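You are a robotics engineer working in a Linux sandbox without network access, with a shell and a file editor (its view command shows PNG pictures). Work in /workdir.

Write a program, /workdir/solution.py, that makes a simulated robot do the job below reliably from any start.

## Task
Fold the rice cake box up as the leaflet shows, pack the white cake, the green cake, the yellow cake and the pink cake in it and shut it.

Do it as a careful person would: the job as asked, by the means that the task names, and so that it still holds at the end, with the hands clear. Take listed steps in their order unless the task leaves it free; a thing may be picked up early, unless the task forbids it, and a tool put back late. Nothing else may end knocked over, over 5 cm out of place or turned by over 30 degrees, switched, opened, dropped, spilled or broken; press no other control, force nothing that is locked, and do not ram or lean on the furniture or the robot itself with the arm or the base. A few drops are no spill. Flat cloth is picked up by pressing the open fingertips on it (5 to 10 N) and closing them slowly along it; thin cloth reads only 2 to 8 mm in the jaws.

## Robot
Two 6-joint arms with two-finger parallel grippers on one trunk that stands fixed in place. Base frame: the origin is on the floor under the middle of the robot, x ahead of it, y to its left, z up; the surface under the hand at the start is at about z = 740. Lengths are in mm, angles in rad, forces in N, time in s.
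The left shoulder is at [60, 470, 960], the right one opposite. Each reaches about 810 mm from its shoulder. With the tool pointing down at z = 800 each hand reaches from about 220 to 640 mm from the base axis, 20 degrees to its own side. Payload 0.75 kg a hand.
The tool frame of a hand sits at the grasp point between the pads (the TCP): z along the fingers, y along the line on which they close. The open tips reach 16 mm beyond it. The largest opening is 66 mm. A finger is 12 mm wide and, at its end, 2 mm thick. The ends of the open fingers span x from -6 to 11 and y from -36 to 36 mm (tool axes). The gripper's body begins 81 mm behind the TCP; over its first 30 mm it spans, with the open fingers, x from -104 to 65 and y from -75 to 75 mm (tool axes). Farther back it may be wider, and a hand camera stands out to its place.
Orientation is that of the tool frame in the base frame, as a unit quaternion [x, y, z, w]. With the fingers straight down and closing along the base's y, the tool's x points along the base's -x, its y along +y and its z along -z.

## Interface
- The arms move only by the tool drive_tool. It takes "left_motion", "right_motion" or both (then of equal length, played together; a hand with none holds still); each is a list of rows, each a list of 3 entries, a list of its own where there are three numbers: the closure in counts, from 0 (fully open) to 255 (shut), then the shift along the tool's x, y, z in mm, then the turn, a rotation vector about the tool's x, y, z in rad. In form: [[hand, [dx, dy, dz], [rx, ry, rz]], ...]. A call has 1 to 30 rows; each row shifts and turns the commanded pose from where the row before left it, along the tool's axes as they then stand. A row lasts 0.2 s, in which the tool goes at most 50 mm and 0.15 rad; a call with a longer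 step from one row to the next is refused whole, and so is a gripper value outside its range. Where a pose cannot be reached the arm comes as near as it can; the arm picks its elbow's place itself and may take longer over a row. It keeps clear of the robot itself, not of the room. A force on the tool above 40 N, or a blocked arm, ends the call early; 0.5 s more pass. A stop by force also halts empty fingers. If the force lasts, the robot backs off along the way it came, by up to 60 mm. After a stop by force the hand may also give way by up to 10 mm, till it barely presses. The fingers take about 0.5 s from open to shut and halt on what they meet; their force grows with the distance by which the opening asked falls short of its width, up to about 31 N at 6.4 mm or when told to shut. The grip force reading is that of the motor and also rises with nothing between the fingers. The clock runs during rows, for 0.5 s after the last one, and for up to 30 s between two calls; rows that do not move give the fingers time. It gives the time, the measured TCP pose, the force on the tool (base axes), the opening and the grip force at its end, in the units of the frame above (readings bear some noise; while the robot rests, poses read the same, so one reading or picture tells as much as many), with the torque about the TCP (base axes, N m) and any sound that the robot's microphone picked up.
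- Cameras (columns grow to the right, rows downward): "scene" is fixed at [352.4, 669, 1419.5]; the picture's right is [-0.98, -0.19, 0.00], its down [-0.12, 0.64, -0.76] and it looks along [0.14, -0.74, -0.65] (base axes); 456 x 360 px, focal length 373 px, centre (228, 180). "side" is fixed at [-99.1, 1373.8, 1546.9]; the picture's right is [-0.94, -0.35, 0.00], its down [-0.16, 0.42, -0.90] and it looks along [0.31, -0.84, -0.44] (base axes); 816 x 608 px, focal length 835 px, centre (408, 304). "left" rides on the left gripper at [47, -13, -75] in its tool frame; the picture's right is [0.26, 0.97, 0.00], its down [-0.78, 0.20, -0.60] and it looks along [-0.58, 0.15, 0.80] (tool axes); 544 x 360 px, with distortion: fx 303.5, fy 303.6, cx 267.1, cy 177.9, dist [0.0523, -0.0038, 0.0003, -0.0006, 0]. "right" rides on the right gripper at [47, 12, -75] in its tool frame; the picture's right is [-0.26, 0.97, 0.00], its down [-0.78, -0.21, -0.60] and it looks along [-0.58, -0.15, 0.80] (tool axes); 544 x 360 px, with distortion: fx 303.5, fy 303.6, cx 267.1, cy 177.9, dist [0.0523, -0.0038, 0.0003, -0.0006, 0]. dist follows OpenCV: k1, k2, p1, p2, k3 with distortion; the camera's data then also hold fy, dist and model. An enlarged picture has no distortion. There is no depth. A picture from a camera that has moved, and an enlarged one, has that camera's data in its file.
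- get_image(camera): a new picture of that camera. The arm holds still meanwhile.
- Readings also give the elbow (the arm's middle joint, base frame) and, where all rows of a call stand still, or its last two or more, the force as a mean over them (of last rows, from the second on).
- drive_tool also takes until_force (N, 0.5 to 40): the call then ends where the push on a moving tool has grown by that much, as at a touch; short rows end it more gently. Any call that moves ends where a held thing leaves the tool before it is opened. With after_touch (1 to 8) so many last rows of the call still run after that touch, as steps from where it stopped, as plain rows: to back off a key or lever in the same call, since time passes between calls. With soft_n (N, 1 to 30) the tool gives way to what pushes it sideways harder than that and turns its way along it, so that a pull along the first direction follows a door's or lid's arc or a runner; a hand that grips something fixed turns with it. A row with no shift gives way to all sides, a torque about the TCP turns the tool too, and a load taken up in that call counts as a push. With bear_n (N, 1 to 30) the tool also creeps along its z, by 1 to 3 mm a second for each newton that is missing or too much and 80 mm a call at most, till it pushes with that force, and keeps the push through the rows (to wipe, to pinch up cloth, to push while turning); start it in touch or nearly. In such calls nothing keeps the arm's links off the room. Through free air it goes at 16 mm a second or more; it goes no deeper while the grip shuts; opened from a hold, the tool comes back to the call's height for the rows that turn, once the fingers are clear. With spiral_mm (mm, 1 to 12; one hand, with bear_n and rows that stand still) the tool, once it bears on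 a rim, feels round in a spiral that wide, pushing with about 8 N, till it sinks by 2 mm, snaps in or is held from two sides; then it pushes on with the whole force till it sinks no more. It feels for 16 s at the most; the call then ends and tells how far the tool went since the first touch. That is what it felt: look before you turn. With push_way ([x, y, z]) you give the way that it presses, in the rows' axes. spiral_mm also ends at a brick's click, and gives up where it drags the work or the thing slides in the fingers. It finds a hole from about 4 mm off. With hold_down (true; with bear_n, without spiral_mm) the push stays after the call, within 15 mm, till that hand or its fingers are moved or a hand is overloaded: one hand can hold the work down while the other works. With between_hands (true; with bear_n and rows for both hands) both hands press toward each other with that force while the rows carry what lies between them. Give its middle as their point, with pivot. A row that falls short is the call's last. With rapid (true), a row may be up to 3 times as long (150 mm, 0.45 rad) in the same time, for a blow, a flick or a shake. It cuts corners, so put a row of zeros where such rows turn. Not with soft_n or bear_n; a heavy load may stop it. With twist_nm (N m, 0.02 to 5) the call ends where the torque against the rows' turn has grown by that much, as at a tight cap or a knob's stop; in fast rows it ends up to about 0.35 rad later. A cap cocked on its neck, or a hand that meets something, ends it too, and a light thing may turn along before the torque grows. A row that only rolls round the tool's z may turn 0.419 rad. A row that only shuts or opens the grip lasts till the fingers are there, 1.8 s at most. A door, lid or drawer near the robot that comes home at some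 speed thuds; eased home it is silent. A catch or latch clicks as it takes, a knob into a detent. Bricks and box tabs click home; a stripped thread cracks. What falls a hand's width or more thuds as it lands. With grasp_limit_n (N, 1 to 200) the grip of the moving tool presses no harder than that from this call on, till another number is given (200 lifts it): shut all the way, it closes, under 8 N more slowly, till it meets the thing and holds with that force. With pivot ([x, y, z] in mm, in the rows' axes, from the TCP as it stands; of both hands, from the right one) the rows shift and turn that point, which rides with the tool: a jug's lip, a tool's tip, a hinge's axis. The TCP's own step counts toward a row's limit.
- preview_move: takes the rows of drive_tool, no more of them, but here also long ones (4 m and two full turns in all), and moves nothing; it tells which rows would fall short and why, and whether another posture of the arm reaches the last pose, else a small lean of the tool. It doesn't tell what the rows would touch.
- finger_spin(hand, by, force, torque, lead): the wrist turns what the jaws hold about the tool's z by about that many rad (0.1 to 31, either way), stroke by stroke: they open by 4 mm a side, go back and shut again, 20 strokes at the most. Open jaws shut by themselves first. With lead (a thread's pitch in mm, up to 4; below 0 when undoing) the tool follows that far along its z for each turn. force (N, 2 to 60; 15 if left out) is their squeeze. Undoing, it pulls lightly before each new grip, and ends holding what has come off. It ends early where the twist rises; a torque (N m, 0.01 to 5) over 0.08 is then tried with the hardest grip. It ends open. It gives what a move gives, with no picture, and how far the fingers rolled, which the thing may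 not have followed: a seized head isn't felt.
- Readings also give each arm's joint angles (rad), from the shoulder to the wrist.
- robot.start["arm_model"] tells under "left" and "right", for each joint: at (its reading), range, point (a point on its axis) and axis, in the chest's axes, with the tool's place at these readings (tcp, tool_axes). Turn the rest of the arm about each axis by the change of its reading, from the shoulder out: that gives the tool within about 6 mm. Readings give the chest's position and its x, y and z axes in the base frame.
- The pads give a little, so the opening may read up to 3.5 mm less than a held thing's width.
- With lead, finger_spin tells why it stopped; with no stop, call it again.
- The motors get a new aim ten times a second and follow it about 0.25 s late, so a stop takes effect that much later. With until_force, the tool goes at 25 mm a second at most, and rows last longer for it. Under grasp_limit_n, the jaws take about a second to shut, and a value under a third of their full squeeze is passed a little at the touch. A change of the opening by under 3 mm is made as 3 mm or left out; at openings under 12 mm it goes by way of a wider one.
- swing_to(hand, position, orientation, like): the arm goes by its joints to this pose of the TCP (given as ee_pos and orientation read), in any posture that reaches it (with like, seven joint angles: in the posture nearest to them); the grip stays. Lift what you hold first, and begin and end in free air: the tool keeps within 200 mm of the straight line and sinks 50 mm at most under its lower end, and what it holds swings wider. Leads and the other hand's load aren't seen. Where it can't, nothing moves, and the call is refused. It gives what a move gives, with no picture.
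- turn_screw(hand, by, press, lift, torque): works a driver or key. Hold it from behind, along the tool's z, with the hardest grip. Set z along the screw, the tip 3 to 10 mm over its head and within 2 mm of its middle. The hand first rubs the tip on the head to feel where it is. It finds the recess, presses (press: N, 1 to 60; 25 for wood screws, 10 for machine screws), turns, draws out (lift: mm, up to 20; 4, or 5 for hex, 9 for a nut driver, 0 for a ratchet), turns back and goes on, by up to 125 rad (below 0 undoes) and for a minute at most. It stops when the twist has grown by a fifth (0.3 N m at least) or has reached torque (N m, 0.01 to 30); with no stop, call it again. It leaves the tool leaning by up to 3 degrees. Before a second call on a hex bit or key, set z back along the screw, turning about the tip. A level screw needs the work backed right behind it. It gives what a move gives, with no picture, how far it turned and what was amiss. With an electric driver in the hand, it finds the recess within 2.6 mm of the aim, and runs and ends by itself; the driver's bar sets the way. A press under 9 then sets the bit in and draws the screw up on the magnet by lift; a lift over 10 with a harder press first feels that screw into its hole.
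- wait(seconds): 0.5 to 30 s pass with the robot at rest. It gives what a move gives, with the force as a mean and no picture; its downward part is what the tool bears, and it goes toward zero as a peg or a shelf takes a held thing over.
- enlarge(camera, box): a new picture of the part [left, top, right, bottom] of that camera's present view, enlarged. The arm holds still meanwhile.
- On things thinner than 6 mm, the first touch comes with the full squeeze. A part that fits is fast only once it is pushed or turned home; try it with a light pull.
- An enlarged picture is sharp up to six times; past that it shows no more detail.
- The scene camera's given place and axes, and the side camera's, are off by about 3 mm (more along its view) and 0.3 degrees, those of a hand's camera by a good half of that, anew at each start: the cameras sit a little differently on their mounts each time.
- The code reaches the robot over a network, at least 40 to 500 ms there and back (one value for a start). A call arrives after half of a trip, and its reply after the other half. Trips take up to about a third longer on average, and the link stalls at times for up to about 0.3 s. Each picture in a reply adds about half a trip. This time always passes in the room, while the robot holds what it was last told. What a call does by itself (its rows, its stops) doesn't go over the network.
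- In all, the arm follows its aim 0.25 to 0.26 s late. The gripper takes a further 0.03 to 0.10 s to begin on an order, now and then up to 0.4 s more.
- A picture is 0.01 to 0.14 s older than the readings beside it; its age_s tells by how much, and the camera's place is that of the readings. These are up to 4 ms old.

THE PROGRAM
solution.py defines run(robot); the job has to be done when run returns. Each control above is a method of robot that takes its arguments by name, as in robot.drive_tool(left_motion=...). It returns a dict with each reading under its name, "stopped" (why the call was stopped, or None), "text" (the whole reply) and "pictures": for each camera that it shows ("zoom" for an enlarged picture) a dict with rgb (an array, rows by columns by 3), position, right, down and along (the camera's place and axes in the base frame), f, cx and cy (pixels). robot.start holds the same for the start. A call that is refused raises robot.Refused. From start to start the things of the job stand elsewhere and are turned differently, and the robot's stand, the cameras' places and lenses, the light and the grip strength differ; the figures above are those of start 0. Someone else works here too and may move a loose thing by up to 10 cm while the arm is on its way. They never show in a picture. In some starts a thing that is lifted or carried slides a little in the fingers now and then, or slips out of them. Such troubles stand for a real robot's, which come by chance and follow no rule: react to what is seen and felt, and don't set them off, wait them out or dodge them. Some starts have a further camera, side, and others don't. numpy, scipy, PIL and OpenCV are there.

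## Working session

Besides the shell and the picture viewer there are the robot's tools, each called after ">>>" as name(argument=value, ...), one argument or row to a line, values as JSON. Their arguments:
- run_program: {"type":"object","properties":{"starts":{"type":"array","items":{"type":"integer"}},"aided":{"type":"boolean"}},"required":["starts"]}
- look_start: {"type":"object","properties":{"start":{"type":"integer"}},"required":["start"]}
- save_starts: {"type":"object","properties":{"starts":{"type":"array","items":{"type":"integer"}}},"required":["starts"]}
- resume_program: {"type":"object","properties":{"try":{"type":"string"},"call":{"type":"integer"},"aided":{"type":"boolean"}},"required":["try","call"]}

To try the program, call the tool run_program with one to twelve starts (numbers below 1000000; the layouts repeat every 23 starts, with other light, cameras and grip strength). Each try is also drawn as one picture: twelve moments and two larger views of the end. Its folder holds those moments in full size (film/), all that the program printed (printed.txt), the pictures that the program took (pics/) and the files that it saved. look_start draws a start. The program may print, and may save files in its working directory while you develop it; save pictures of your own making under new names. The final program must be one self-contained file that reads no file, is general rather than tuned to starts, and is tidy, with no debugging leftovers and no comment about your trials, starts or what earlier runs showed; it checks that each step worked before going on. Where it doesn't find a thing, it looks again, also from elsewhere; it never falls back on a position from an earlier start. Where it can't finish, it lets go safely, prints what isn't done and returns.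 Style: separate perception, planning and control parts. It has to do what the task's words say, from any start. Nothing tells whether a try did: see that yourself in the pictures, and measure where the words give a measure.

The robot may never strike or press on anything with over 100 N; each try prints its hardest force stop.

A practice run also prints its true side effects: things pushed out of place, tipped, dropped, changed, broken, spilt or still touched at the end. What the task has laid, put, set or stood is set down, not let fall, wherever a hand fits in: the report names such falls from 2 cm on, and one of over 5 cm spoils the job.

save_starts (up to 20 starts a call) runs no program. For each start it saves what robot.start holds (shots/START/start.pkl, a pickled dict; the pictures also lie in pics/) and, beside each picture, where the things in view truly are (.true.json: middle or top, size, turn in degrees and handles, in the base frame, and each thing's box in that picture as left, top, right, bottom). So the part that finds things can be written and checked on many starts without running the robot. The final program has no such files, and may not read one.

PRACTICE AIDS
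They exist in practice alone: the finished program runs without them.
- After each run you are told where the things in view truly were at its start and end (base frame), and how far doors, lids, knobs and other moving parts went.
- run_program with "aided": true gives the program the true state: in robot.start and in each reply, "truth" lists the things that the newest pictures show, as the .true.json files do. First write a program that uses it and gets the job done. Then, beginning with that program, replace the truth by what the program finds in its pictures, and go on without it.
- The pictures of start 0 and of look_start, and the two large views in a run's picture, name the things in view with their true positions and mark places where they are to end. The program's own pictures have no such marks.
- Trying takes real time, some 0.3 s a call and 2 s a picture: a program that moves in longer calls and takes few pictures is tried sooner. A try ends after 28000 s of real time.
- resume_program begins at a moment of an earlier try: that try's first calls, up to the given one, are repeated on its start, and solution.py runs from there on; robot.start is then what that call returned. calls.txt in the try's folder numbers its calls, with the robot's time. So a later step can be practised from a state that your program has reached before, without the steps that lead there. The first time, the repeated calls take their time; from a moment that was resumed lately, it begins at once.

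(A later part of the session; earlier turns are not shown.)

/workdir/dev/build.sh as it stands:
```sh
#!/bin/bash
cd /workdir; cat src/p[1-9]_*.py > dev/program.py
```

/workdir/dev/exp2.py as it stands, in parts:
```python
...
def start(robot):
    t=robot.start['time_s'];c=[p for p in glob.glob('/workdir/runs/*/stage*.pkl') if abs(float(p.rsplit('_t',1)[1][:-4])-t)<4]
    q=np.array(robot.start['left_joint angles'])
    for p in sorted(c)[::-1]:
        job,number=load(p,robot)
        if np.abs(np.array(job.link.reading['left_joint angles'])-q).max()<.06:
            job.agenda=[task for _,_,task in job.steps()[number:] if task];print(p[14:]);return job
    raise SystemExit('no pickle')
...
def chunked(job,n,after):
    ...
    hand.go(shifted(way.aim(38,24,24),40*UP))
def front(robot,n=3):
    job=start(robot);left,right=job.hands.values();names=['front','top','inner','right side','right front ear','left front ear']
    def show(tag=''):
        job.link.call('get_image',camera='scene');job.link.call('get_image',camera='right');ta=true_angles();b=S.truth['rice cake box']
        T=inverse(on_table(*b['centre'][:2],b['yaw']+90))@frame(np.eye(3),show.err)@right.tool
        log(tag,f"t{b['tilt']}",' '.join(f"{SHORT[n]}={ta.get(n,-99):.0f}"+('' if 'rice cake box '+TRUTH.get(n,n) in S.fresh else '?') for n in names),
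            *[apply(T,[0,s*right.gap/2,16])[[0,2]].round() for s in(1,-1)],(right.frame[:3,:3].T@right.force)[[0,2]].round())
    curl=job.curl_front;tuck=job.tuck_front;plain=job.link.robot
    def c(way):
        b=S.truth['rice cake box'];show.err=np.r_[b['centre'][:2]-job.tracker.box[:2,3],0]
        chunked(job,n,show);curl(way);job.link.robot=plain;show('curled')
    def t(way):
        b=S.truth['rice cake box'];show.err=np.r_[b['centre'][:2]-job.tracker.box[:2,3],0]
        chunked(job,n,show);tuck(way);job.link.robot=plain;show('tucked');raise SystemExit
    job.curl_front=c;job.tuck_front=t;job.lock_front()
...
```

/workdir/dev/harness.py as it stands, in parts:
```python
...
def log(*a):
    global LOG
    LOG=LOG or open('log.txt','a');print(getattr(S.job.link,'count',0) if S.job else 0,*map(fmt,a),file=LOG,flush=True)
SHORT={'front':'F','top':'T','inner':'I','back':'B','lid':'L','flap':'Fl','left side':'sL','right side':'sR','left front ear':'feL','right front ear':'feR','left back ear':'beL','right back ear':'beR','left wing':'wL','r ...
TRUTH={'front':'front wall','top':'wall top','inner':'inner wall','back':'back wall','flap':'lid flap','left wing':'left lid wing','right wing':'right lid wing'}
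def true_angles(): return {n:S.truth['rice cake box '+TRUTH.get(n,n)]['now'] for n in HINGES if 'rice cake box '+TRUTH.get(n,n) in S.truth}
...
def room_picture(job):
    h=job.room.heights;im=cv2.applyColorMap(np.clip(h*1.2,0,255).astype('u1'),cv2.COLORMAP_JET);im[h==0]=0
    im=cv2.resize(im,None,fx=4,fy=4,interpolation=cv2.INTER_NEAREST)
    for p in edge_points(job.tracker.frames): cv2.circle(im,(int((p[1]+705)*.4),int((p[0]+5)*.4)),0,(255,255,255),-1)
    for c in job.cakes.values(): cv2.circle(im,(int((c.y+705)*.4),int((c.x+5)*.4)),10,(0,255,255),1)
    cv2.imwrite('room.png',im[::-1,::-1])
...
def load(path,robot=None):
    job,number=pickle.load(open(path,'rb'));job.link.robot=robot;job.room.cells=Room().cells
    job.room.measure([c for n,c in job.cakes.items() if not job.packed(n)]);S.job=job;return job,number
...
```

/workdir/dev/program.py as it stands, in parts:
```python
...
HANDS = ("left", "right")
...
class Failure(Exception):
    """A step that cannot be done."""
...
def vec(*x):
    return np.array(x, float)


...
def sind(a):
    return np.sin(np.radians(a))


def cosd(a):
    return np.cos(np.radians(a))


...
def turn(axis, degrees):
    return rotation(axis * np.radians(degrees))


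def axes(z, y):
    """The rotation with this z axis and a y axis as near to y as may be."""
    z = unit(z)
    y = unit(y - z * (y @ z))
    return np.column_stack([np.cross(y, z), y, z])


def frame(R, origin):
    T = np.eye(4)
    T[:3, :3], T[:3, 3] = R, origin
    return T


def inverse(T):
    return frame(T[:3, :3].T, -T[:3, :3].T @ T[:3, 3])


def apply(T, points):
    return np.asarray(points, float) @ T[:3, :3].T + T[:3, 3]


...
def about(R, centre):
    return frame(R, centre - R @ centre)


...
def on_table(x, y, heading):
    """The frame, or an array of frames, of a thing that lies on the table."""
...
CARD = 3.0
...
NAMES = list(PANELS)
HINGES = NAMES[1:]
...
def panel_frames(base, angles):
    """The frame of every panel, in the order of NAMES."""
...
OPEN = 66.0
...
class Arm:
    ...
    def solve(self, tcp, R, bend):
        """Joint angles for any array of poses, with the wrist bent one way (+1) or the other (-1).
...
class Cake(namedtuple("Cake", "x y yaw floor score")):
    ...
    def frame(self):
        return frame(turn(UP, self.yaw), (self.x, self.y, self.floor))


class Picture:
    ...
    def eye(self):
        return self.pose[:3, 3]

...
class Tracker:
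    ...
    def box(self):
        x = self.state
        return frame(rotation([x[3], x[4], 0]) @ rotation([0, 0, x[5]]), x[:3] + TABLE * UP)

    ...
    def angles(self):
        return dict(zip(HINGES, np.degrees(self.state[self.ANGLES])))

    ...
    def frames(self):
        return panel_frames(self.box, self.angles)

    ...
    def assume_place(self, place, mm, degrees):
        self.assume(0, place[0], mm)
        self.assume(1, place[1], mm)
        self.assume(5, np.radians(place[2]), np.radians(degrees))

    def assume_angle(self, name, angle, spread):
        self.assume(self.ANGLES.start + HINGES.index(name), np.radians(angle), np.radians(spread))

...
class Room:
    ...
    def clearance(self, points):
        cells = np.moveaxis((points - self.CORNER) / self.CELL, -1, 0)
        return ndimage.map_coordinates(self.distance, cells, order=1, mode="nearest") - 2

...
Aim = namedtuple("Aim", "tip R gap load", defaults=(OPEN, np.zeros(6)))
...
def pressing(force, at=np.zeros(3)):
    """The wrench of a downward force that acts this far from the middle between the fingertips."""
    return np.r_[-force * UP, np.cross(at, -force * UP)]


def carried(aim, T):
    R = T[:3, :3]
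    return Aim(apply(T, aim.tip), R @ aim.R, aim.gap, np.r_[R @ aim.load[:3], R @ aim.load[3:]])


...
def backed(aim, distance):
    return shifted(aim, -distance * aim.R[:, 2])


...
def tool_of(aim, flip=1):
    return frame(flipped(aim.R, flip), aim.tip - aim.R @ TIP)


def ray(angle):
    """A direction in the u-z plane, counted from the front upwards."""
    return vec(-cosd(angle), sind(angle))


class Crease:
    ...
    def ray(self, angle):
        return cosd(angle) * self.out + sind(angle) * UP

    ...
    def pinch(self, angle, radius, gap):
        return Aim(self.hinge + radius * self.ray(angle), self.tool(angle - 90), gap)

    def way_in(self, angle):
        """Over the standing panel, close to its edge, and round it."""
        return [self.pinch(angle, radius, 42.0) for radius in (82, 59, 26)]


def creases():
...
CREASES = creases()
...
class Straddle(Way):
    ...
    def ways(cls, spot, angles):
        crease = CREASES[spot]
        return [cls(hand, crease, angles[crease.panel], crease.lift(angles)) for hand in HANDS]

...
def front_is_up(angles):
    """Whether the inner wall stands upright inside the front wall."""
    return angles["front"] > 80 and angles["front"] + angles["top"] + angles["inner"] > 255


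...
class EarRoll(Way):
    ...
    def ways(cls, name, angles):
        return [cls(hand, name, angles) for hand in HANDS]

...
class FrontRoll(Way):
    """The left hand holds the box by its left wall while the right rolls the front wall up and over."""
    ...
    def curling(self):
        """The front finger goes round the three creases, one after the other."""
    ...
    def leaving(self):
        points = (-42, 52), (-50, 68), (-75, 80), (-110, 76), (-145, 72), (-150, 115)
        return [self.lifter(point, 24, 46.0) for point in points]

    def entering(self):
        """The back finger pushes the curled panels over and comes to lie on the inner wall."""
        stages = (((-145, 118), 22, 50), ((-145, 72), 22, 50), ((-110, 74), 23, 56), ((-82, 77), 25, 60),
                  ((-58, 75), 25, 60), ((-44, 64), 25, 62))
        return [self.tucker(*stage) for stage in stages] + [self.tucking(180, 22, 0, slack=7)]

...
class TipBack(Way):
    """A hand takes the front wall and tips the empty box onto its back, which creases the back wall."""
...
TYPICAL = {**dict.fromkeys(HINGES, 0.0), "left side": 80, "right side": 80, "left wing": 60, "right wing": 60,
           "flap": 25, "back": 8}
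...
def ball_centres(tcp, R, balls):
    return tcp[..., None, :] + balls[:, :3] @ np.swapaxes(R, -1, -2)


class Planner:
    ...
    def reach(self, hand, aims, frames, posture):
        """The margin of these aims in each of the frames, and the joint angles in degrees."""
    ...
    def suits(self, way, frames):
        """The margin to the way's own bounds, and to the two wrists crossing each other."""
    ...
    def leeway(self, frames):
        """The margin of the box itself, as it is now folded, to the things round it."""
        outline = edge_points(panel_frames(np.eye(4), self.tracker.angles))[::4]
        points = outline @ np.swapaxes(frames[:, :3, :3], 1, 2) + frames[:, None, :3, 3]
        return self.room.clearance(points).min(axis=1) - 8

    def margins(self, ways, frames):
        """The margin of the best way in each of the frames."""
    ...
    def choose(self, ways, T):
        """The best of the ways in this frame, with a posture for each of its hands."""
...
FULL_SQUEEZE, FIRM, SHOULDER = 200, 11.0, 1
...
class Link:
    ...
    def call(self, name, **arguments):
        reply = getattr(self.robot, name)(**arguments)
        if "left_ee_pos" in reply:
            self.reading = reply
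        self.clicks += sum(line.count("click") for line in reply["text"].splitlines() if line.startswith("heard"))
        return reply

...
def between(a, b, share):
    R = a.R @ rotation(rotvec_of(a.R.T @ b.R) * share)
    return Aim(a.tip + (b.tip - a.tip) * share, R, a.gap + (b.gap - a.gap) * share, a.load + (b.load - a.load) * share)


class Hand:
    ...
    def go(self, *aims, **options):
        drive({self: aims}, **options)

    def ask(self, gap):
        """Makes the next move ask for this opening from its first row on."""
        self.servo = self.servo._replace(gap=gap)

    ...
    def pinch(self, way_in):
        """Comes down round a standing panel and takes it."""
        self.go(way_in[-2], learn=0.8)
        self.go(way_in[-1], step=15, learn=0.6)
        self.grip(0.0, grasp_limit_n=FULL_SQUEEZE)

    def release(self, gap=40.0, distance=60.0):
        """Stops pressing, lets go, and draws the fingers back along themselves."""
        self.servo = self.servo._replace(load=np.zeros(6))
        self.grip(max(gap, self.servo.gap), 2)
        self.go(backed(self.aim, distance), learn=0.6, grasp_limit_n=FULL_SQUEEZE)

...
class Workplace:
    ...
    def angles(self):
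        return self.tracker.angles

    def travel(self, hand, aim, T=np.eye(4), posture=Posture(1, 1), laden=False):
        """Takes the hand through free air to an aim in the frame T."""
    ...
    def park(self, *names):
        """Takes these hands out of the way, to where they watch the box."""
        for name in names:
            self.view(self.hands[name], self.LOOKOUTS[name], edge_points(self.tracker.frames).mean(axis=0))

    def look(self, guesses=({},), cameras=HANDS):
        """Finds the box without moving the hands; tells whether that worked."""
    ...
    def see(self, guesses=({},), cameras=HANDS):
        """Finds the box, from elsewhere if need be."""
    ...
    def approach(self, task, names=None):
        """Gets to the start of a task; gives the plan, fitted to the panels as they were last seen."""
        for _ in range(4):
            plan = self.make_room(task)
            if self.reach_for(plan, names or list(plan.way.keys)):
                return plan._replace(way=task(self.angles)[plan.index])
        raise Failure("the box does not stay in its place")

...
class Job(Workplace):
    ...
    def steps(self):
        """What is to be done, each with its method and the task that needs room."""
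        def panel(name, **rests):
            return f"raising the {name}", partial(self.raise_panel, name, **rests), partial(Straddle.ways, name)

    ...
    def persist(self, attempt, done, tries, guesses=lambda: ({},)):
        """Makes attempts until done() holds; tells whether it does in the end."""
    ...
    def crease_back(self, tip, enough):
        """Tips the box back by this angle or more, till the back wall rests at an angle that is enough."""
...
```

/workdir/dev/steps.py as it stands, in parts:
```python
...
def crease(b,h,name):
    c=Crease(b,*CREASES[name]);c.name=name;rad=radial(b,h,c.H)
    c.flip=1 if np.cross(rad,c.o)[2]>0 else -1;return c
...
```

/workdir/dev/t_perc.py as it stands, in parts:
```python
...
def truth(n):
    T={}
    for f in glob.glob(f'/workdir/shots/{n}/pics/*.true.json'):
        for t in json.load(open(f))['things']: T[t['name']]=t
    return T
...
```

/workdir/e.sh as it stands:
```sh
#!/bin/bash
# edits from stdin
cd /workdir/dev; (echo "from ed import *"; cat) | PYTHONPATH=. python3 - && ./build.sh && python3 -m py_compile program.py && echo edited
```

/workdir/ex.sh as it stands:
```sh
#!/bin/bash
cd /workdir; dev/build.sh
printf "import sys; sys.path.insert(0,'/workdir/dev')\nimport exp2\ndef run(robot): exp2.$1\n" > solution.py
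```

```bash
cd /workdir; cut -c1-330 runs/081_start39/log.txt
```

```text
421 route [359 331 18.5] -> [331 163 49] 13 1s
421 reach Slide m=22 l+1+1
424 look lr 342/404 [359 331 18.5] err[2.0 -0.0 0.0] sL=88(86) feL=85(85) beL=83(82) sR=79(78) feR=86(86) beR=80(80)
427 gripped l A/B [2.6 87 25.9] [2.6 89 25.8] gap 1.8 F [0.6 0.5 2.1] q [11, 13, 136, 2, 31, 28] 33.7
433 look lr 324/390 [340 167 48] err[3.0 -1.0 -0.0]
433 route [340 167 48] -> [340 153 48] 2 1s
433 reach Slide m=22 l-1+1
437 look lr 272/371 [340 167 48] err[3.0 -1.0 -0.0]
440 gripped l A/B [6.1 87 27.1] [6.1 89 27.0] gap 1.8 F [-0.1 1.4 3.3] q [48, 17, 129, -2, 32, -81] 32.8
446 look lr 276/379 [340 146 48] err[2.0 -0.0 -0.0]
446 reach FrontRoll m=4 l+1+1 r+1+1
450 look lr 332/404 [340 146 48] err[2.0 -0.0 -0.0]
453 gripped l A/B [7.0 88 27.6] [7.0 90 27.5] gap 1.8 F [-0.2 -0.8 4.1] q [51, 19, 125, -3, 33, 103] 33.3
458 look rSC 251/364 [342 143 48] err[2.0 0.0 0.0]
459  t10 F=-10.3 T=-2.6 I=-1.5 sR=78.4 feR=85.8 feL=85.0 [-195 89] [-139 125] [-6.0 2.0]
461  t10 F=-14.7 T=-5.7 I=-4.4 sR=78.4 feR=85.8 feL=85.0 [-186 62] [-131 97] [-6.0 3.0]
463  t5 F=-1.7 T=-1.5 I=-1.5 sR=78.4 feR=85.8 feL=85.0 [-166 41] [-111 77] [-5.0 3.0]
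464  t4 F=4.4 T=0.8 I=0.5 sR=78.4 feR=85.8 feL=85.0 [-162 41] [-106 77] [-5.0 3.0]
466  t2 F=2.4 T=0.8 I=0.5 sR=78.4 feR=85.8 feL=85.0 [-138 65] [-89 91] [-7.0 1.0]
467  t2 F=2.3 T=0.8 I=0.5 sR=78.4 feR=85.8 feL=85.0 [-112 74] [-70 92] [-8.0 1.0]
468  t2 F=2.2 T=0.8 I=0.5 sR=78.4 feR=85.8 feL=85.0 [-91 78] [-49 97] [-9.0 1.0]
469  t2 F=2.2 T=0.8 I=0.5 sR=78.4 feR=85.8 feL=85.0 [-71 78] [-29.0 97] [-11.0 0.0]
470  t2 F=2.1 T=0.8 I=0.5 sR=78.4 feR=85.8 feL=85.0 [-51 65] [-8.0 84] [-12.0 1.0]
471  t2 F=2.1 T=0.8 I=0.5 sR=78.4 feR=85.8 feL=85.0 [-44 43] [-2.0 62] [-11.0 2.0]
473  t2 F=2.1 T=0.8 I=0.5 sR=78.4 feR=85.8 feL=85.0 [-80 75] [-38 93] [11.0 -2.0]
474  t2 F=2.0 T=0.8 I=0.5 sR=78.4 feR=85.8 feL=85.0 [-150 69] [-108 87] [8.0 -3.0]
476 curled t2 F=2.0 T=0.8 I=0.5 sR=78.4 feR=85.8 feL=85.0 [-155 114] [-112 133] [-0.0 -5.0]
486 tucked t2 F=1.5 T=0.8 I=0.5 sR=78.2 feR=86.0 feL=84.9 [-92 77] [-52 76] [1.0 -3.0]
486 [{'name': 'rice cake box inner wall', 'centre': [236.0, 22.0, 742.0], 'handles': [[225.0, 10.0, 742.0]], 'moves': 'turns', 'axis': [-0.75, 0.66, 0.0], 'pivot': [252.0, 40.0, 742.0], 'now': 0.5, 'shut_open': [90.0, 0.0]}]
490 press4 t1 F=1.5 T=0.8 I=0.5 sR=91.9 feR=83.8 feL=84.9 [-84 51] [-84 51] [2.0 6.0]
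492 press8 t1 F=1.5 T=0.8 I=0.5 sR=91.9 feR=83.8 feL=84.9 [-87 49] [-87 49] [-5.0 12.0]
494 press12 t1 F=1.5 T=0.8 I=0.5 sR=91.9 feR=85.6 feL=84.9 [-89 44] [-89 44] [8.0 10.0]
496 press16 t1 F=1.4 T=0.8 I=0.5 sR=75.3 feR=115.8 feL=84.9 [-91 28.0] [-91 28.0] [1.0 4.0]
498 off t1 F=1.4 T=0.8 I=0.5 sR=75.1 feR=86.0 feL=84.9 [-80 75] [-80 75] [-0.0 -5.0]
502 press4 t1 F=1.4 T=0.8 I=0.5 sR=75.1 feR=86.0 feL=84.9 [-81 43] [-81 43] [-6.0 2.0]
504 press8 t1 F=1.4 T=0.8 I=0.5 sR=75.1 feR=86.0 feL=84.9 [-81 36] [-81 36] [0.0 2.0]
506 press12 t1 F=1.4 T=0.7 I=0.5 sR=75.1 feR=86.0 feL=84.9 [-85 29.0] [-85 29.0] [-13.0 2.0]
508 press16 t1 F=1.4 T=0.7 I=0.5 sR=75.1 feR=86.0 feL=84.9 [-86 21.0] [-86 21.0] [-7.0 1.0]
510 off t1 F=1.3 T=0.7 I=0.5 sR=75.1 feR=86.0 feL=84.9 [-76 76] [-76 76] [8.0 -4.0]
```

```bash
cd /workdir/runs/081_start39; ls pics | head -30; sed -n 455,470p calls.txt | cut -c1-150
```

```text
472_right.json
472_right.png
474_left.json
474_left.png
475_right.json
475_right.png
483_left.json
483_left.png
484_right.json
484_right.png
487_left.json
487_left.png
488_right.json
488_right.png
497_left.json
497_left.png
498_right.json
498_right.png
501_left.json
501_left.png
502_right.json
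502_right.png
509_right.json
509_right.png
510_zoom.json
510_zoom.png
512_scene.json
512_scene.png
515_scene.json
515_scene.png
455 718.0 s drive_tool
456 722.6 s drive_tool
457 722.8 s get_image
458 723.0 s enlarge
459 725.0 s drive_tool
460 725.1 s get_image
461 726.7 s drive_tool
462 728.1 s drive_tool
463 728.3 s get_image
464 729.6 s drive_tool
465 731.2 s drive_tool
466 731.4 s get_image
467 732.9 s drive_tool
468 733.0 s get_image
469 734.1 s drive_tool
470 735.6 s drive_tool
```

```bash
cd /workdir/runs/081_start39; python3 - <<'E'
import cv2,numpy as np
ims=[cv2.imread(f'pics/{n}_scene.png') for n in(512,515,518)]
ims=[cv2.resize(i[130:340,130:400],None,fx=2.2,fy=2.2,interpolation=cv2.INTER_CUBIC) for i in ims if i is not None]
cv2.imwrite('/tmp/m.png',np.hstack(ims))
E
ls pics | sed -n 27,40p; cat pics/512_scene.true.json 2>/dev/null | head -c 300
```

```text
512_scene.json
512_scene.png
515_scene.json
515_scene.png
518_scene.json
518_scene.png
520_scene.json
520_scene.png
523_scene.json
523_scene.png
525_scene.json
525_scene.png
527_scene.json
527_scene.png
```

View /tmp/m.png

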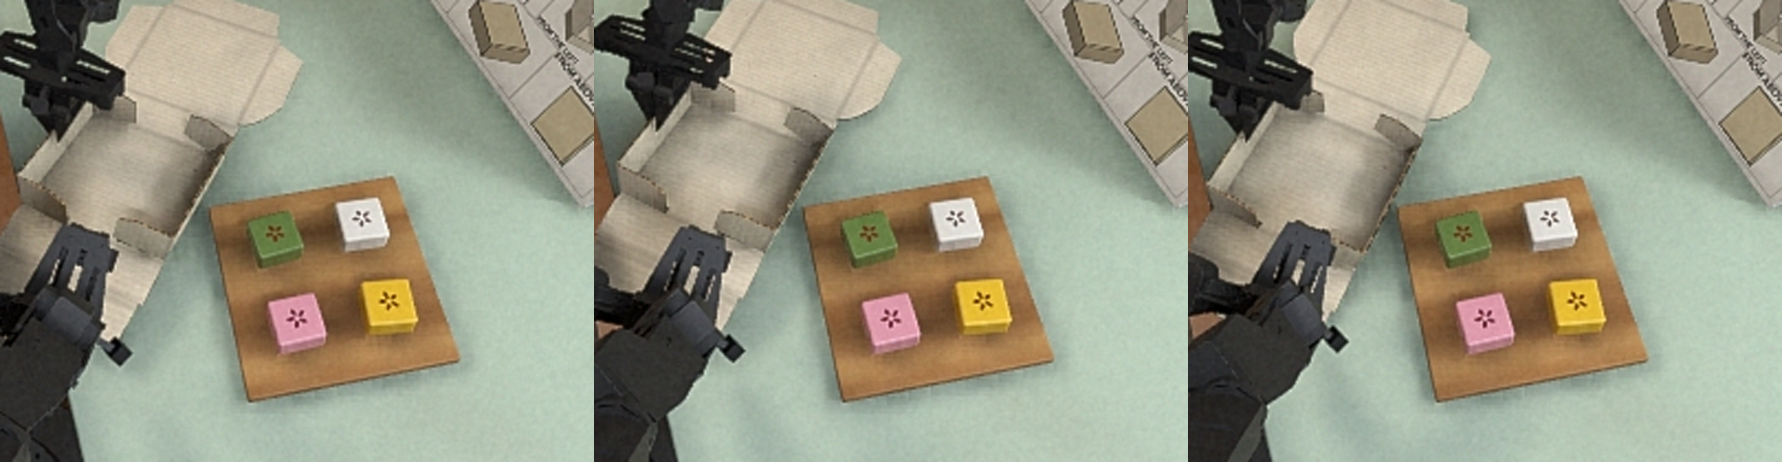

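```bash
cd /workdir
./e.sh <<'E'
sub(p3,'''    It suits the box's headings within these bounds, and its work no nearer to the shoulder than this.
    """
''','''    It suits the box's headings within these bounds, and its work no nearer to the shoulder than this.
    sweep holds points that the card passes through meanwhile.
    """
''')
sub(p3,'''    keys = {}


class Straddle''','''    keys, sweep = {}, np.zeros((0, 3))


class Straddle''')
sub(p3,'''        stages = ((-self.HOOK if self.hooked else -4, 66), (12, 58), (25, 45), (38, 30))
''','''        if crease.panel.endswith("side"):
            self.sweep = np.array([(u, crease.hinge[1], width) for u in (-138, 134)])
        stages = ((-self.HOOK if self.hooked else -4, 66), (12, 58), (25, 45), (38, 30))
''')
sub(p3,'''    WALL, TILT, HOOK = CREASES["left side"], 20, 33
''','''    WALL, TILT, HOOK = CREASES["left side"], 20, 33
    sweep = np.array([(u, v, z) for u, z in ((-181, 50), (-172, 85)) for v in (-82, 82)], float)
''')
sub(p3,'''        """The margin to the way's own bounds, and to the two wrists crossing each other."""''','''        """The margin to the way's own bounds, to the card striking something and to the wrists crossing."""''')
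sub(p3,'''        for hand, aims in way.keys.items():
            work =''','''        spare += [self.room.clearance(frames[:, :3, :3] @ point + frames[:, :3, 3]) - 12 for point in way.sweep]
        for hand, aims in way.keys.items():
            work =''')
E
cat > dev/feas.py <<'E'
"""best margin of each task anywhere, per stage01 pickle"""
from harness import *
def places(job,hs=range(-30,86,4)):
    return np.array([(x,y,h) for x in range(260,520,10) for y in range(0,400,10) for h in hs],float)
def best(job,ways,angles):
    p=places(job);f=on_table(*p.T)
    for n,a in angles.items(): job.tracker.assume_angle(n,a,1)
    lw=job.planner.leeway(f);ok=lw>-5;m=np.minimum(job.planner.margins(ways,f[ok]),lw[ok]);i=m.argmax()
    return f'{m[i]:.0f} {p[ok][i].astype(int).tolist()} n10={(m>10).sum()}'
EARS={n:85 for n in HINGES if 'ear' in n or 'side' in n}
if __name__=='__main__':
    for a in sys.argv[1:]:
        job,_=load(glob.glob(f'/workdir/runs/{a}/stage01*')[0])
        print(a,best(job,FrontRoll.ways(TYPICAL),EARS))
E
cd dev; python3 feas.py 071_start0 054_start1 071_start25 054_start7 071_start32 054_start10 071_start35 071_start39 071_start41
```

```text
edited
071_start0 13 [400, 110, 46] n10=6
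054_start1 13 [410, 150, 22] n10=38
071_start25 8 [400, 160, 26] n10=0
054_start7 13 [400, 160, 22] n10=19
071_start32 7 [380, 130, 46] n10=0
054_start10 14 [410, 150, 22] n10=8
071_start35 -7 [380, 180, 30] n10=0
071_start39 3 [390, 180, 18] n10=0
071_start41 -2 [390, 180, 22] n10=0
```

```bash
cd /workdir/dev; cat >> feas.py <<'E'
def why(job,way,place):
    f=on_table(*np.array([place],float).T);pl=job.planner;plan=pl.choose([way],f[0])
    print('  leeway',pl.leeway(f).round(),'suits',pl.suits(way,f).round(),'sweep',[round(float(job.room.clearance(apply(f[0],p[None]))[0]-6)) for p in way.sweep])
    for h,aims in way.keys.items():
        print('  ',h,[int(pl.reach(h,[a],f,plan.postures[h])[0][0]) for a in aims])
        print('   spare',[int(job.tracker.arms[h].solve((f[0]@tool_of(a))[:3,3],(f[0]@tool_of(a))[:3,:3],1)[1]) for a in aims])
E
python3 - <<'E'
from feas import *
ims=[]
for a,p in (('071_start35',(380,180,30)),('071_start39',(390,180,18)),('071_start41',(390,180,22))):
    job,_=load(glob.glob(f'/workdir/runs/{a}/stage01*')[0])
    for n,x in EARS.items(): job.tracker.assume_angle(n,x,1)
    print(a);why(job,FrontRoll(85),p);job.tracker.assume_place(p,1,1);room_picture(job);ims.append(cv2.imread('room.png'))
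cv2.imwrite('/tmp/m.png',np.hstack(ims))
E
```

```text
071_start35
  leeway [-2.] suits [-6.] sweep [46, -6, 72, 2]
   left [22, 22, 22, 22, 22]
   spare [267, 270, 271, 252, 209]
   right [21, 16, 13, 22, 22, 22, 21, 22, 22, -6, 7]
   spare [160, 152, 140, 109, 61, 31, 26, 141, 87, 7, 6]
071_start39
  leeway [9.] suits [5.] sweep [55, 5, 64, 13]
   left [22, 22, 22, 22, 22]
   spare [246, 249, 250, 234, 173]
   right [17, 3, 6, 22, 22, 22, 21, 22, 22, 4, 22]
   spare [126, 122, 113, 90, 53, 29, 25, 119, 79, 14, 20]
071_start41
  leeway [-2.] suits [3.] sweep [41, 3, 68, 12]
   left [22, 22, 22, 22, 22]
   spare [251, 254, 255, 238, 182]
   right [22, 11, 10, 22, 22, 22, 21, 22, 22, 0, 22]
   spare [139, 132, 123, 97, 55, 29, 24, 127, 82, 11, 14]
```

View /tmp/m.png

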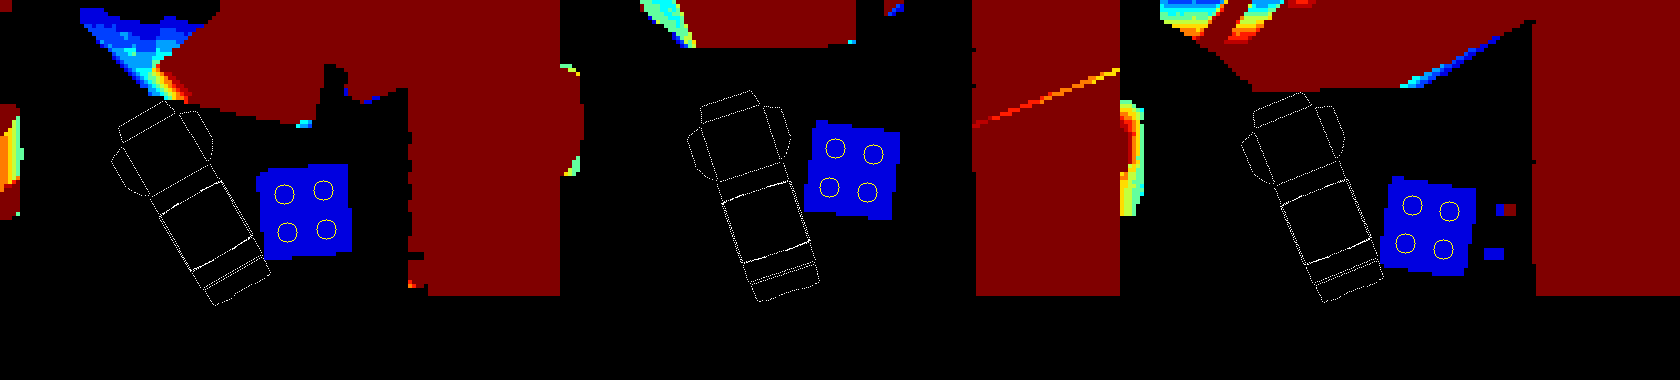

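```bash
cd /workdir; ./e.sh <<'E'
between(p3,"class FrontRoll(Way):","class TipBack(Way):",'''def front_edge(angles, tilt=0.0):
    """The free edge of the three front panels in the u-z plane, with the front of the box tilted up."""
    tilted = about(turn(V, tilt), vec(81.5, 0, 0))
    return apply(panel_frames(tilted, angles)[NAMES.index("inner")], (-187.5, 0, CARD / 2))[::2]


class FrontWork(Way):
    """The left hand holds the box by its left wall while the right works on the three front panels."""

    flips, headings = (1,), (10, 55)
    WALL = CREASES["left side"]
    FOOT, TOP, INNER = vec(-81.8, 1.5), vec(-81.8, 50.5), vec(-74.7, 50.5)

    @classmethod
    def ways(cls, angles):
        return [cls(angles)]

    def hold(self, tilt):
        """The left hand's aim with the front of the box raised by this angle."""
        return carried(self.WALL.pinch(90, 26, 0.0), about(turn(V, tilt), vec(81.5, 0, 0)))

    @staticmethod
    def jaws(point, lean, gap, finger, pitch, v):
        """The right hand with the tip of its front (-1) or back (+1) finger at this point of the u-z plane."""
        across = vec(cosd(lean), 0, sind(lean))
        along = vec(sind(lean), 0, -cosd(lean)) * cosd(pitch) + V * sind(pitch)
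        tip = vec(point[0], v, point[1] + 5.5 * sind(pitch))
        return Aim(tip - finger * gap / 2 * across, axes(along, -across), gap)


class FrontCurl(FrontWork):
    """The front finger slips under the panels' edge while the box is tilted, and goes round their creases."""

    SAG, HOOK = 7.0, 33.0
    sweep = np.array([(u, v, z) for u, z in ((-181, 50), (-172, 85)) for v in (-82, 82)], float)

    def __init__(self, angles):
        self.way_in = self.WALL.way_in(angles["left side"])
        self.tilt = np.clip((80 - front_edge(angles)[1]) / 4, 0, 20)
        edge = front_edge({**angles, "front": angles["front"] - self.SAG * self.tilt / 20}, self.tilt)
        slope = np.clip(angles["front"] + angles["top"] + angles["inner"] + self.tilt, 54, 90)
        points = [edge + 14 * ray(slope - 90) + along * ray(slope) for along in (22, -12, -38)]
        self.hooking = [self.lifter(point, self.HOOK, OPEN) for point in points]
        self.curling = self.round_creases(np.degrees(np.arctan2(points[-1][1], self.FOOT[0] - points[-1][0])) + 6)
        self.leaving = [self.lifter(point) for point in ((-42, 52), (-50, 68), (-72, 84), (-100, 96), (-110, 125))]
        self.keys = {"left": self.way_in + [self.hold(0), self.hold(self.tilt)],
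                     "right": self.hooking + self.curling[::-4] + self.leaving[1::3]}

    def lifter(self, point, lean=24.0, gap=46.0):
        return self.jaws(point, lean, gap, -1, 30, -42)

    def round_creases(self, beyond):
        """The path round the three creases, one after the other, from this angle on."""
        rising = [(38, 86, 31, 62), (50, 83, 28, 56), (60, 80, 26, 50), (70, 77), (78, 77), (86, 77), (94, 77)]
        points = [self.TOP + r * ray(a) for a, r in ((120, 31), (135, 33), (150, 36), (165, 39))]
        points += [self.INNER + r * ray(a) for a, r in ((180, 34), (195, 35), (205, 36))]
        return ([self.lifter(self.FOOT + r * ray(a), *hand) for a, r, *hand in rising if a > beyond]
                + [self.lifter(point) for point in points])


class FrontTuck(FrontWork):
    """The back finger pushes the curled panels over and down; then the jaws clamp the double wall."""

    def __init__(self, angles):
        self.way_in = self.WALL.way_in(angles["left side"])
        stages = (((-145, 118), 22, 50), ((-145, 72), 22, 50), ((-110, 74), 23, 56), ((-82, 77), 25, 60),
                  ((-58, 75), 25, 60), ((-44, 64), 25, 62))
        self.entering = [self.tucker(*stage) for stage in stages] + [self.tucking(180, 22, 0, slack=7)]
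        self.keys = {"left": self.way_in + [self.hold(0)],
                     "right": [*self.entering[:2], self.entering[4], self.clamp(0), backed(self.clamp(-2), 70)]}

    def tucker(self, point, lean, gap, press=0.0):
        return self.jaws(point + vec(3, 0), lean, gap, 1, 21, -45)._replace(load=pressing(press))

    def tucking(self, angle, lean, press, slack=2):
        """The back finger on the inner wall at this angle, the front finger just outside the front wall."""
        point = self.INNER + 39 * ray(angle) + CARD / 2 * ray(angle - 90)
        return self.tucker(point, lean, (point[0] + 83.3 + slack) / cosd(lean), press)

    def clamp(self, lean, press=0.0):
        return self.tucker((-70, 15), lean, 13.0, press)._replace(gap=0.0)


''')
sub(p5,'''            ("locking the front wall", self.lock_front, FrontRoll.ways),
''','''            ("raising the front wall", self.curl_front, FrontCurl.ways),
            ("locking the inner wall", self.lock_front, FrontTuck.ways),
''')
between(p5,"    def lock_front(self):","    def crease_back(self",'''    def work_on_front(self, task, work, guesses):
        """Holds the box in the left hand while the right does its work."""
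        left, right = self.hands.values()
        plan, wall = self.approach(task, ["left"]), self.angles["left side"]
        left.pinch(plan.way.way_in)
        left.go(plan.way.hold(0))
        self.tracker.assume_angle("left side", 90, 2)
        self.travel(right, plan.way.keys["right"][0], left.frame, plan.postures["right"])
        self.look(cameras=("right", "scene"))
        right.frame = self.tracker.box
        work(plan.way)
        left.release()
        self.tracker.assume_angle("left side", max(wall, 84), 4)
        self.park(*HANDS)
        self.see(guesses(), (*HANDS, "scene"))

    @staticmethod
    def front_rests(*names):
        rests = {"flat": (3, 0, 0, 5), "raised": (25, 3, 2, 7), "curled": (50, 45, 2, 8), "loose": (54, 55, 33, 9),
                 "home": (90, 80, 99, 3)}
        return [{hinge: (angle, rests[name][3]) for hinge, angle in zip(("front", "top", "inner"), rests[name])}
                for name in names]

    def curl_front(self):
        """Rolls the front wall up, and the panels on it over, till the inner wall stays upright or beyond."""
        left, right = self.hands.values()

        def curl(way):
            left.go(way.hold(way.tilt), spin=0.05, hold=1)
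            right.go(*way.hooking, step=10, learn=0.5)
            left.go(way.hold(0), spin=0.04, hold=1)
            right.go(*way.curling, step=9)
            right.go(*way.leaving, step=20)

        guesses = partial(self.front_rests, "curled", "loose", "raised", "flat")
        if not self.persist(lambda count: self.work_on_front(FrontCurl.ways, curl, guesses),
                            lambda: front_edge(self.angles)[0] > -130, 4, guesses):
            raise Failure("the front wall does not stay up")

    def lock_front(self):
        """Tucks the inner wall in over the ears, and clicks its tabs into their slots."""
        right, clicks = self.hands["right"], self.link.clicks

        def tuck(way):
            right.go(*way.entering[:2], learn=0.8)
            right.go(*way.entering[2:], step=10)
            right.go(*[way.tucking(*stage) for stage in ((195, 17, 3), (210, 12, 6), (220, 8, 6))], step=5, hold=1)
            right.go(*[way.tucking(*stage) for stage in ((230, 4, 5), (240, 0, 5), (248, 0, 4))], step=4, hold=1)
            right.ask(0.0)
            right.go(way.clamp(0, 2), hold=1, grasp_limit_n=FULL_SQUEEZE)
            right.go(way.clamp(8), spin=0.05, hold=1)
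            right.go(way.clamp(-2, 3), spin=0.05, hold=1)
            right.release(40.0, 70)

        def clicked():
            return self.link.clicks >= clicks + 2

        def guesses():
            return self.front_rests("home") if clicked() else self.front_rests("home", "loose", "curled")

        self.persist(lambda count: self.work_on_front(FrontTuck.ways, tuck, guesses),
                     lambda: clicked() and front_is_up(self.angles), 5, guesses)
        if not front_is_up(self.angles):
            raise Failure("the inner wall does not click in")
        for name in HINGES:
            if name.endswith(("side", "front ear")):
                self.tracker.assume_angle(name, 89.5, 1)

''')
E
cd dev; python3 - <<'E'
from feas import *
for a in '071_start0 054_start1 071_start25 054_start7 071_start32 054_start10 071_start35 071_start39 071_start41'.split():
    job,_=load(glob.glob(f'/workdir/runs/{a}/stage01*')[0])
    print(a,best(job,FrontCurl.ways(TYPICAL),EARS),'|',best(job,FrontTuck.ways(TYPICAL),{'front':50,'top':45}))
E
```

```text
edited
071_start0 22 [400, 100, 42] n10=104 | 22 [360, 70, 42] n10=351
054_start1 22 [400, 130, 42] n10=157 | 22 [360, 80, 42] n10=655
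071_start25 9 [390, 180, 38] n10=0 | 15 [390, 150, 26] n10=20
054_start7 22 [410, 150, 38] n10=51 | 22 [360, 120, 46] n10=201
071_start32 22 [400, 150, 42] n10=30 | 22 [360, 110, 42] n10=246
054_start10 14 [400, 170, 38] n10=8 | 22 [360, 140, 42] n10=69
071_start35 1 [390, 200, 30] n10=0 | 8 [370, 170, 30] n10=0
071_start39 8 [410, 210, 14] n10=0 | 12 [340, 160, 46] n10=9
071_start41 1 [390, 210, 26] n10=0 | 4 [340, 180, 38] n10=0
```

```bash
cd /workdir/dev; python3 - <<'E'
from feas import *
ims=[]
for a,p,q in (('071_start25',(390,180,38),(390,150,26)),('071_start35',(390,200,30),(370,170,30)),('071_start39',(410,210,14),(340,160,46)),('071_start41',(390,210,26),(340,180,38))):
    job,_=load(glob.glob(f'/workdir/runs/{a}/stage01*')[0])
    for n,x in EARS.items(): job.tracker.assume_angle(n,x,1)
    print(a);why(job,FrontCurl(TYPICAL),p);job.tracker.assume_place(p,1,1);room_picture(job);ims.append(cv2.imread('room.png')[:,:400])
    for n,x in {'front':50,'top':45}.items(): job.tracker.assume_angle(n,x,1)
    why(job,FrontTuck(TYPICAL),q)
cv2.imwrite('/tmp/m.png',np.hstack(ims))
E
```

```text
071_start25
  leeway [13.] suits [9.] sweep [36, 9, 67, 16]
   left [22, 22, 22, 22, 22]
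   spare [290, 291, 289, 249, 218]
   right [14, 14, 15, 10, 22, 22, 22, 22, 22]
   spare [184, 168, 154, 20, 28, 62, 116, 27, 78]
  leeway [15.] suits [38.] sweep []
   left [22, 22, 22, 22]
   spare [262, 262, 261, 223]
   right [22, 14, 22, 22, 22]
   spare [161, 167, 110, 32, 32]
071_start35
  leeway [1.] suits [4.] sweep [41, 4, 70, 12]
   left [22, 22, 22, 22, 22]
   spare [293, 294, 293, 255, 209]
   right [3, 2, 2, 9, 22, 22, 22, 22, 22]
   spare [166, 152, 140, 18, 25, 56, 106, 24, 71]
  leeway [8.] suits [46.] sweep []
   left [22, 22, 22, 22]
   spare [293, 294, 293, 254]
   right [22, 7, 22, 11, 22]
   spare [154, 160, 101, 21, 20]
071_start39
  leeway [32.] suits [14.] sweep [66, 27, 75, 35]
   left [22, 22, 22, 22, 22]
   spare [253, 254, 254, 228, 159]
   right [17, 12, 9, 8, 22, 22, 22, 22, 22]
   spare [119, 111, 104, 17, 22, 45, 81, 21, 54]
  leeway [12.] suits [24.] sweep []
   left [22, 22, 22, 22]
   spare [316, 317, 315, 273]
   right [22, 22, 22, 12, 18]
   spare [176, 182, 111, 20, 12]
071_start41
  leeway [4.] suits [3.] sweep [43, 3, 72, 11]
   left [22, 22, 22, 22, 22]
   spare [292, 293, 292, 258, 204]
   right [4, 2, 1, 6, 22, 22, 22, 22, 22]
   spare [152, 139, 128, 16, 22, 52, 97, 21, 64]
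  leeway [5.] suits [40.] sweep []
   left [22, 22, 22, 22]
   spare [328, 330, 328, 287]
   right [22, 4, 22, 7, 20]
   spare [161, 166, 102, 16, 13]
```

View /tmp/m.png

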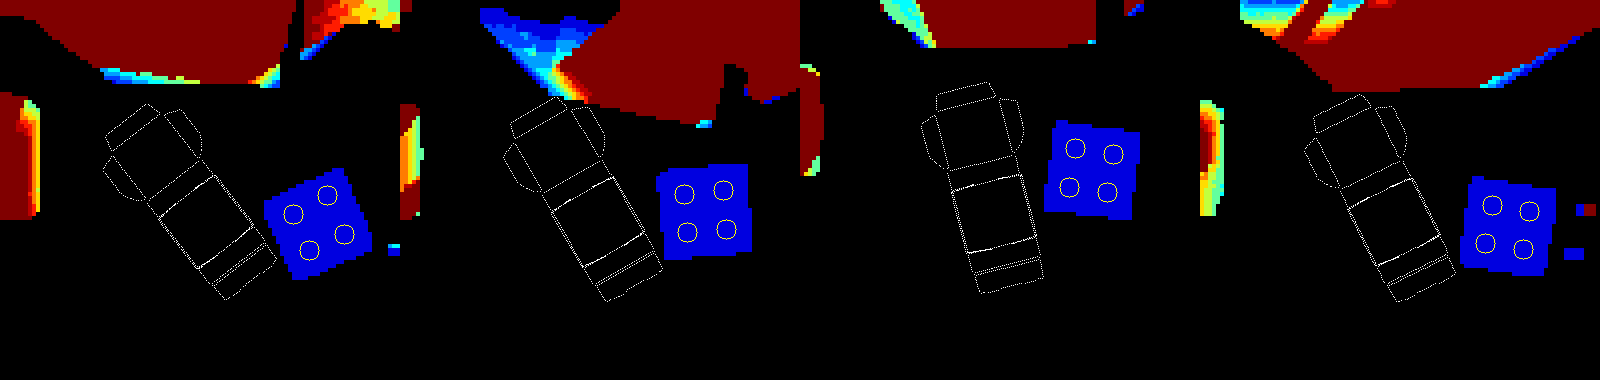

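```bash
cd /workdir/dev; python3 - <<'E'
from feas import *
for a,p,q in (('071_start35',(390,200,30),(370,170,30)),('071_start41',(390,210,26),(340,180,38))):
    job,_=load(glob.glob(f'/workdir/runs/{a}/stage01*')[0]);print(np.degrees(job.tracker.arms['right'].limits).round().tolist())
    for way,pl in((FrontCurl(TYPICAL),p),(FrontTuck(TYPICAL),q)):
        f=on_table(*np.array([pl],float).T)
        for aim in way.keys['right']:
            m,qq=job.planner.reach('right',[aim],f,Posture(1,1));T=f[0]@tool_of(aim);b=ball_centres(T[:3,3],T[:3,:3],HAND_BALLS);c=job.room.clearance(b)-HAND_BALLS[:,3]
            fa=job.tracker.arms['right'].solve(T[:3,3],T[:3,:3],1)[2]
            print(m.round(),qq[0,0].round(),c.argmin(),c.min().round(),(job.room.clearance(fa[None])-40).round())
E
```

```text
[[-175.0, 175.0], [-104.0, 70.0], [2.0, 178.0], [-175.0, 175.0], [-105.0, 126.0], [-175.0, 175.0]]
[3.] [ 66.  30.  98.  38.  13. -92.] 2 36.0 [156.]
[2.] [  65.   35.   94.   47.   12. -103.] 4 37.0 [164.]
[2.] [  64.   40.   90.   53.   12. -110.] 4 37.0 [156.]
[9.] [ 56.  65.  39.  27.  45. -81.] 2 64.0 [163.]
[22.] [ 56.  59.  44.  26.  46. -80.] 2 90.0 [190.]
[22.] [ 58.  50.  61.  29.  39. -82.] 8 88.0 [194.]
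[22.] [ 61.  42.  80.  35.  24. -90.] 8 71.0 [178.]
[22.] [ 56.  60.  44.  26.  46. -80.] 2 89.0 [190.]
[22.] [ 59.  42.  67.  27.  40. -79.] 2 118.0 [194.]
[22.] [ 68.  28.  95.  10.  29. -60.] 0 31.0 [162.]
[8.] [ 68.  33.  96.  12.  23. -62.] 2 8.0 [167.]
[22.] [ 62.  43.  78.  13.  29. -67.] 0 53.0 [177.]
[12.] [ 57.  64.  41.  23.  67. -67.] 8 31.0 [163.]
[22.] [ 55.  58.  41.  23.  76. -67.] 0 75.0 [215.]
[[-175.0, 175.0], [-104.0, 70.0], [2.0, 178.0], [-175.0, 175.0], [-105.0, 126.0], [-175.0, 175.0]]
[5.] [ 70.  32.  94.   8.  13. -65.] 2 28.0 [188.]
[2.] [ 68.  37.  91.  17.  12. -75.] 2 26.0 [169.]
[1.] [ 67.  41.  87.  24.  12. -83.] 4 24.0 [151.]
[7.] [ 58.  66.  38.  21.  46. -79.] 2 71.0 [159.]
[22.] [ 58.  60.  42.  20.  46. -77.] 2 92.0 [183.]
[22.] [ 61.  51.  59.  21.  39. -78.] 2 90.0 [187.]
[22.] [ 64.  43.  77.  23.  24. -81.] 4 62.0 [173.]
[22.] [ 58.  60.  42.  20.  46. -77.] 2 92.0 [183.]
[22.] [ 62.  43.  65.  19.  40. -75.] 2 110.0 [197.]
[22.] [ 67.  26.  97.  17.  32. -81.] 0 26.0 [167.]
[4.] [ 67.  32.  98.  22.  25. -86.] 2 4.0 [173.]
[22.] [ 63.  42.  79.  19.  32. -87.] 0 50.0 [177.]
[8.] [ 59.  65.  38.  21.  72. -78.] 0 28.0 [157.]
[21.] [ 57.  61.  35.  21.  82. -77.] 0 69.0 [185.]
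```

```bash
cd /workdir; ./e.sh <<'E'
sub(p3,"        return self.jaws(point, lean, gap, -1, 30, -42)","        return self.jaws(point, lean, gap, -1, np.interp(point[0], (-150, -50), (17, 38)), -42)")
sub(p3,'''        stages = (((-145, 118), 22, 50), ((-145, 72), 22, 50), ((-110, 74), 23, 56), ((-82, 77), 25, 60),
                  ((-58, 75), 25, 60), ((-44, 64), 25, 62))''','''        stages = (((-145, 118), 22, 26), ((-145, 72), 22, 26), ((-110, 74), 23, 42), ((-82, 77), 25, 54),
                  ((-58, 75), 25, 60), ((-44, 64), 25, 62))''')
sub(p3,'''"right": [*self.entering[:2], self.entering[4],''','''"right": [*self.entering[:3], self.entering[4],''')
E
cd dev; python3 - <<'E'
from feas import *
for a in '071_start0 054_start1 071_start25 054_start7 071_start32 054_start10 071_start35 071_start39 071_start41'.split():
    job,_=load(glob.glob(f'/workdir/runs/{a}/stage01*')[0])
    print(a,best(job,FrontCurl.ways(TYPICAL),EARS),'|',best(job,FrontTuck.ways(TYPICAL),{'front':50,'top':45}))
E
python3 - <<'E'
s=open('/workdir/dev/exp2.py').read()
s=s[:s.index('def front(robot')]
s+='''def front(robot,n=4,tops=(-45,20)):
    job=start(robot);left,right=job.hands.values();names=['front','top','inner','right side','right front ear','left front ear']
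    def show(tag=''):
        job.link.call('get_image',camera='scene');ta=true_angles();b=S.truth['rice cake box']
        T=inverse(on_table(*b['centre'][:2],b['yaw']+90))@frame(np.eye(3),show.err)@right.tool
        log(tag,f"t{b['tilt']} z{b['centre'][2]-741}",' '.join(f"{SHORT[n]}={ta.get(n,-99)}"+('' if 'rice cake box '+TRUTH.get(n,n) in S.fresh else '?') for n in names),
            *[apply(T,[0,s*right.gap/2,16])[[0,2]].round() for s in(1,-1)],(right.frame[:3,:3].T@right.force)[[0,2]].round())
    plain=job.link.robot;old=job.work_on_front
    def wof(task,work,guesses):
        def w(way):
            b=S.truth['rice cake box'];show.err=np.r_[b['centre'][:2]-job.tracker.box[:2,3],0]
            if isinstance(way,FrontCurl): chunked(job,n,show)
            work(way);job.link.robot=plain;show('done')
            if isinstance(way,FrontCurl): return
            for v in tops:
                def top(z,press=0): return way.jaws(vec(-78,z),0,0,1,25,v)._replace(load=pressing(press))
                right.go(top(75),learn=.8);right.go(top(58),step=8,learn=.6)
                for p in(4,8,12,16): right.go(top(51,p),step=4,hold=1);show(f'press{p}')
                right.go(top(75));show('off')
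            raise SystemExit
        old(task,w,guesses)
    job.work_on_front=wof;job.agenda=[t for _,_,t in job.steps()[11:]];job.curl_front();job.agenda=job.agenda[1:];job.lock_front()
'''
open('/workdir/dev/exp2.py','w').write(s)
E
cd ..; ./ex.sh "front(robot)"
```

```text
edited
071_start0 16 [390, 120, 50] n10=34 | 22 [360, 70, 42] n10=414
054_start1 22 [430, 160, 18] n10=230 | 22 [360, 80, 42] n10=779
071_start25 13 [400, 180, 26] n10=8 | 20 [360, 160, 34] n10=43
054_start7 20 [410, 190, 22] n10=63 | 22 [360, 120, 42] n10=278
071_start32 11 [390, 140, 46] n10=2 | 22 [360, 110, 42] n10=296
054_start10 19 [410, 180, 26] n10=40 | 22 [360, 140, 38] n10=105
071_start35 1 [390, 200, 30] n10=0 | 8 [360, 170, 30] n10=0
071_start39 15 [420, 200, 18] n10=15 | 12 [360, 170, 34] n10=14
071_start41 3 [390, 200, 26] n10=0 | 8 [360, 180, 30] n10=0
```

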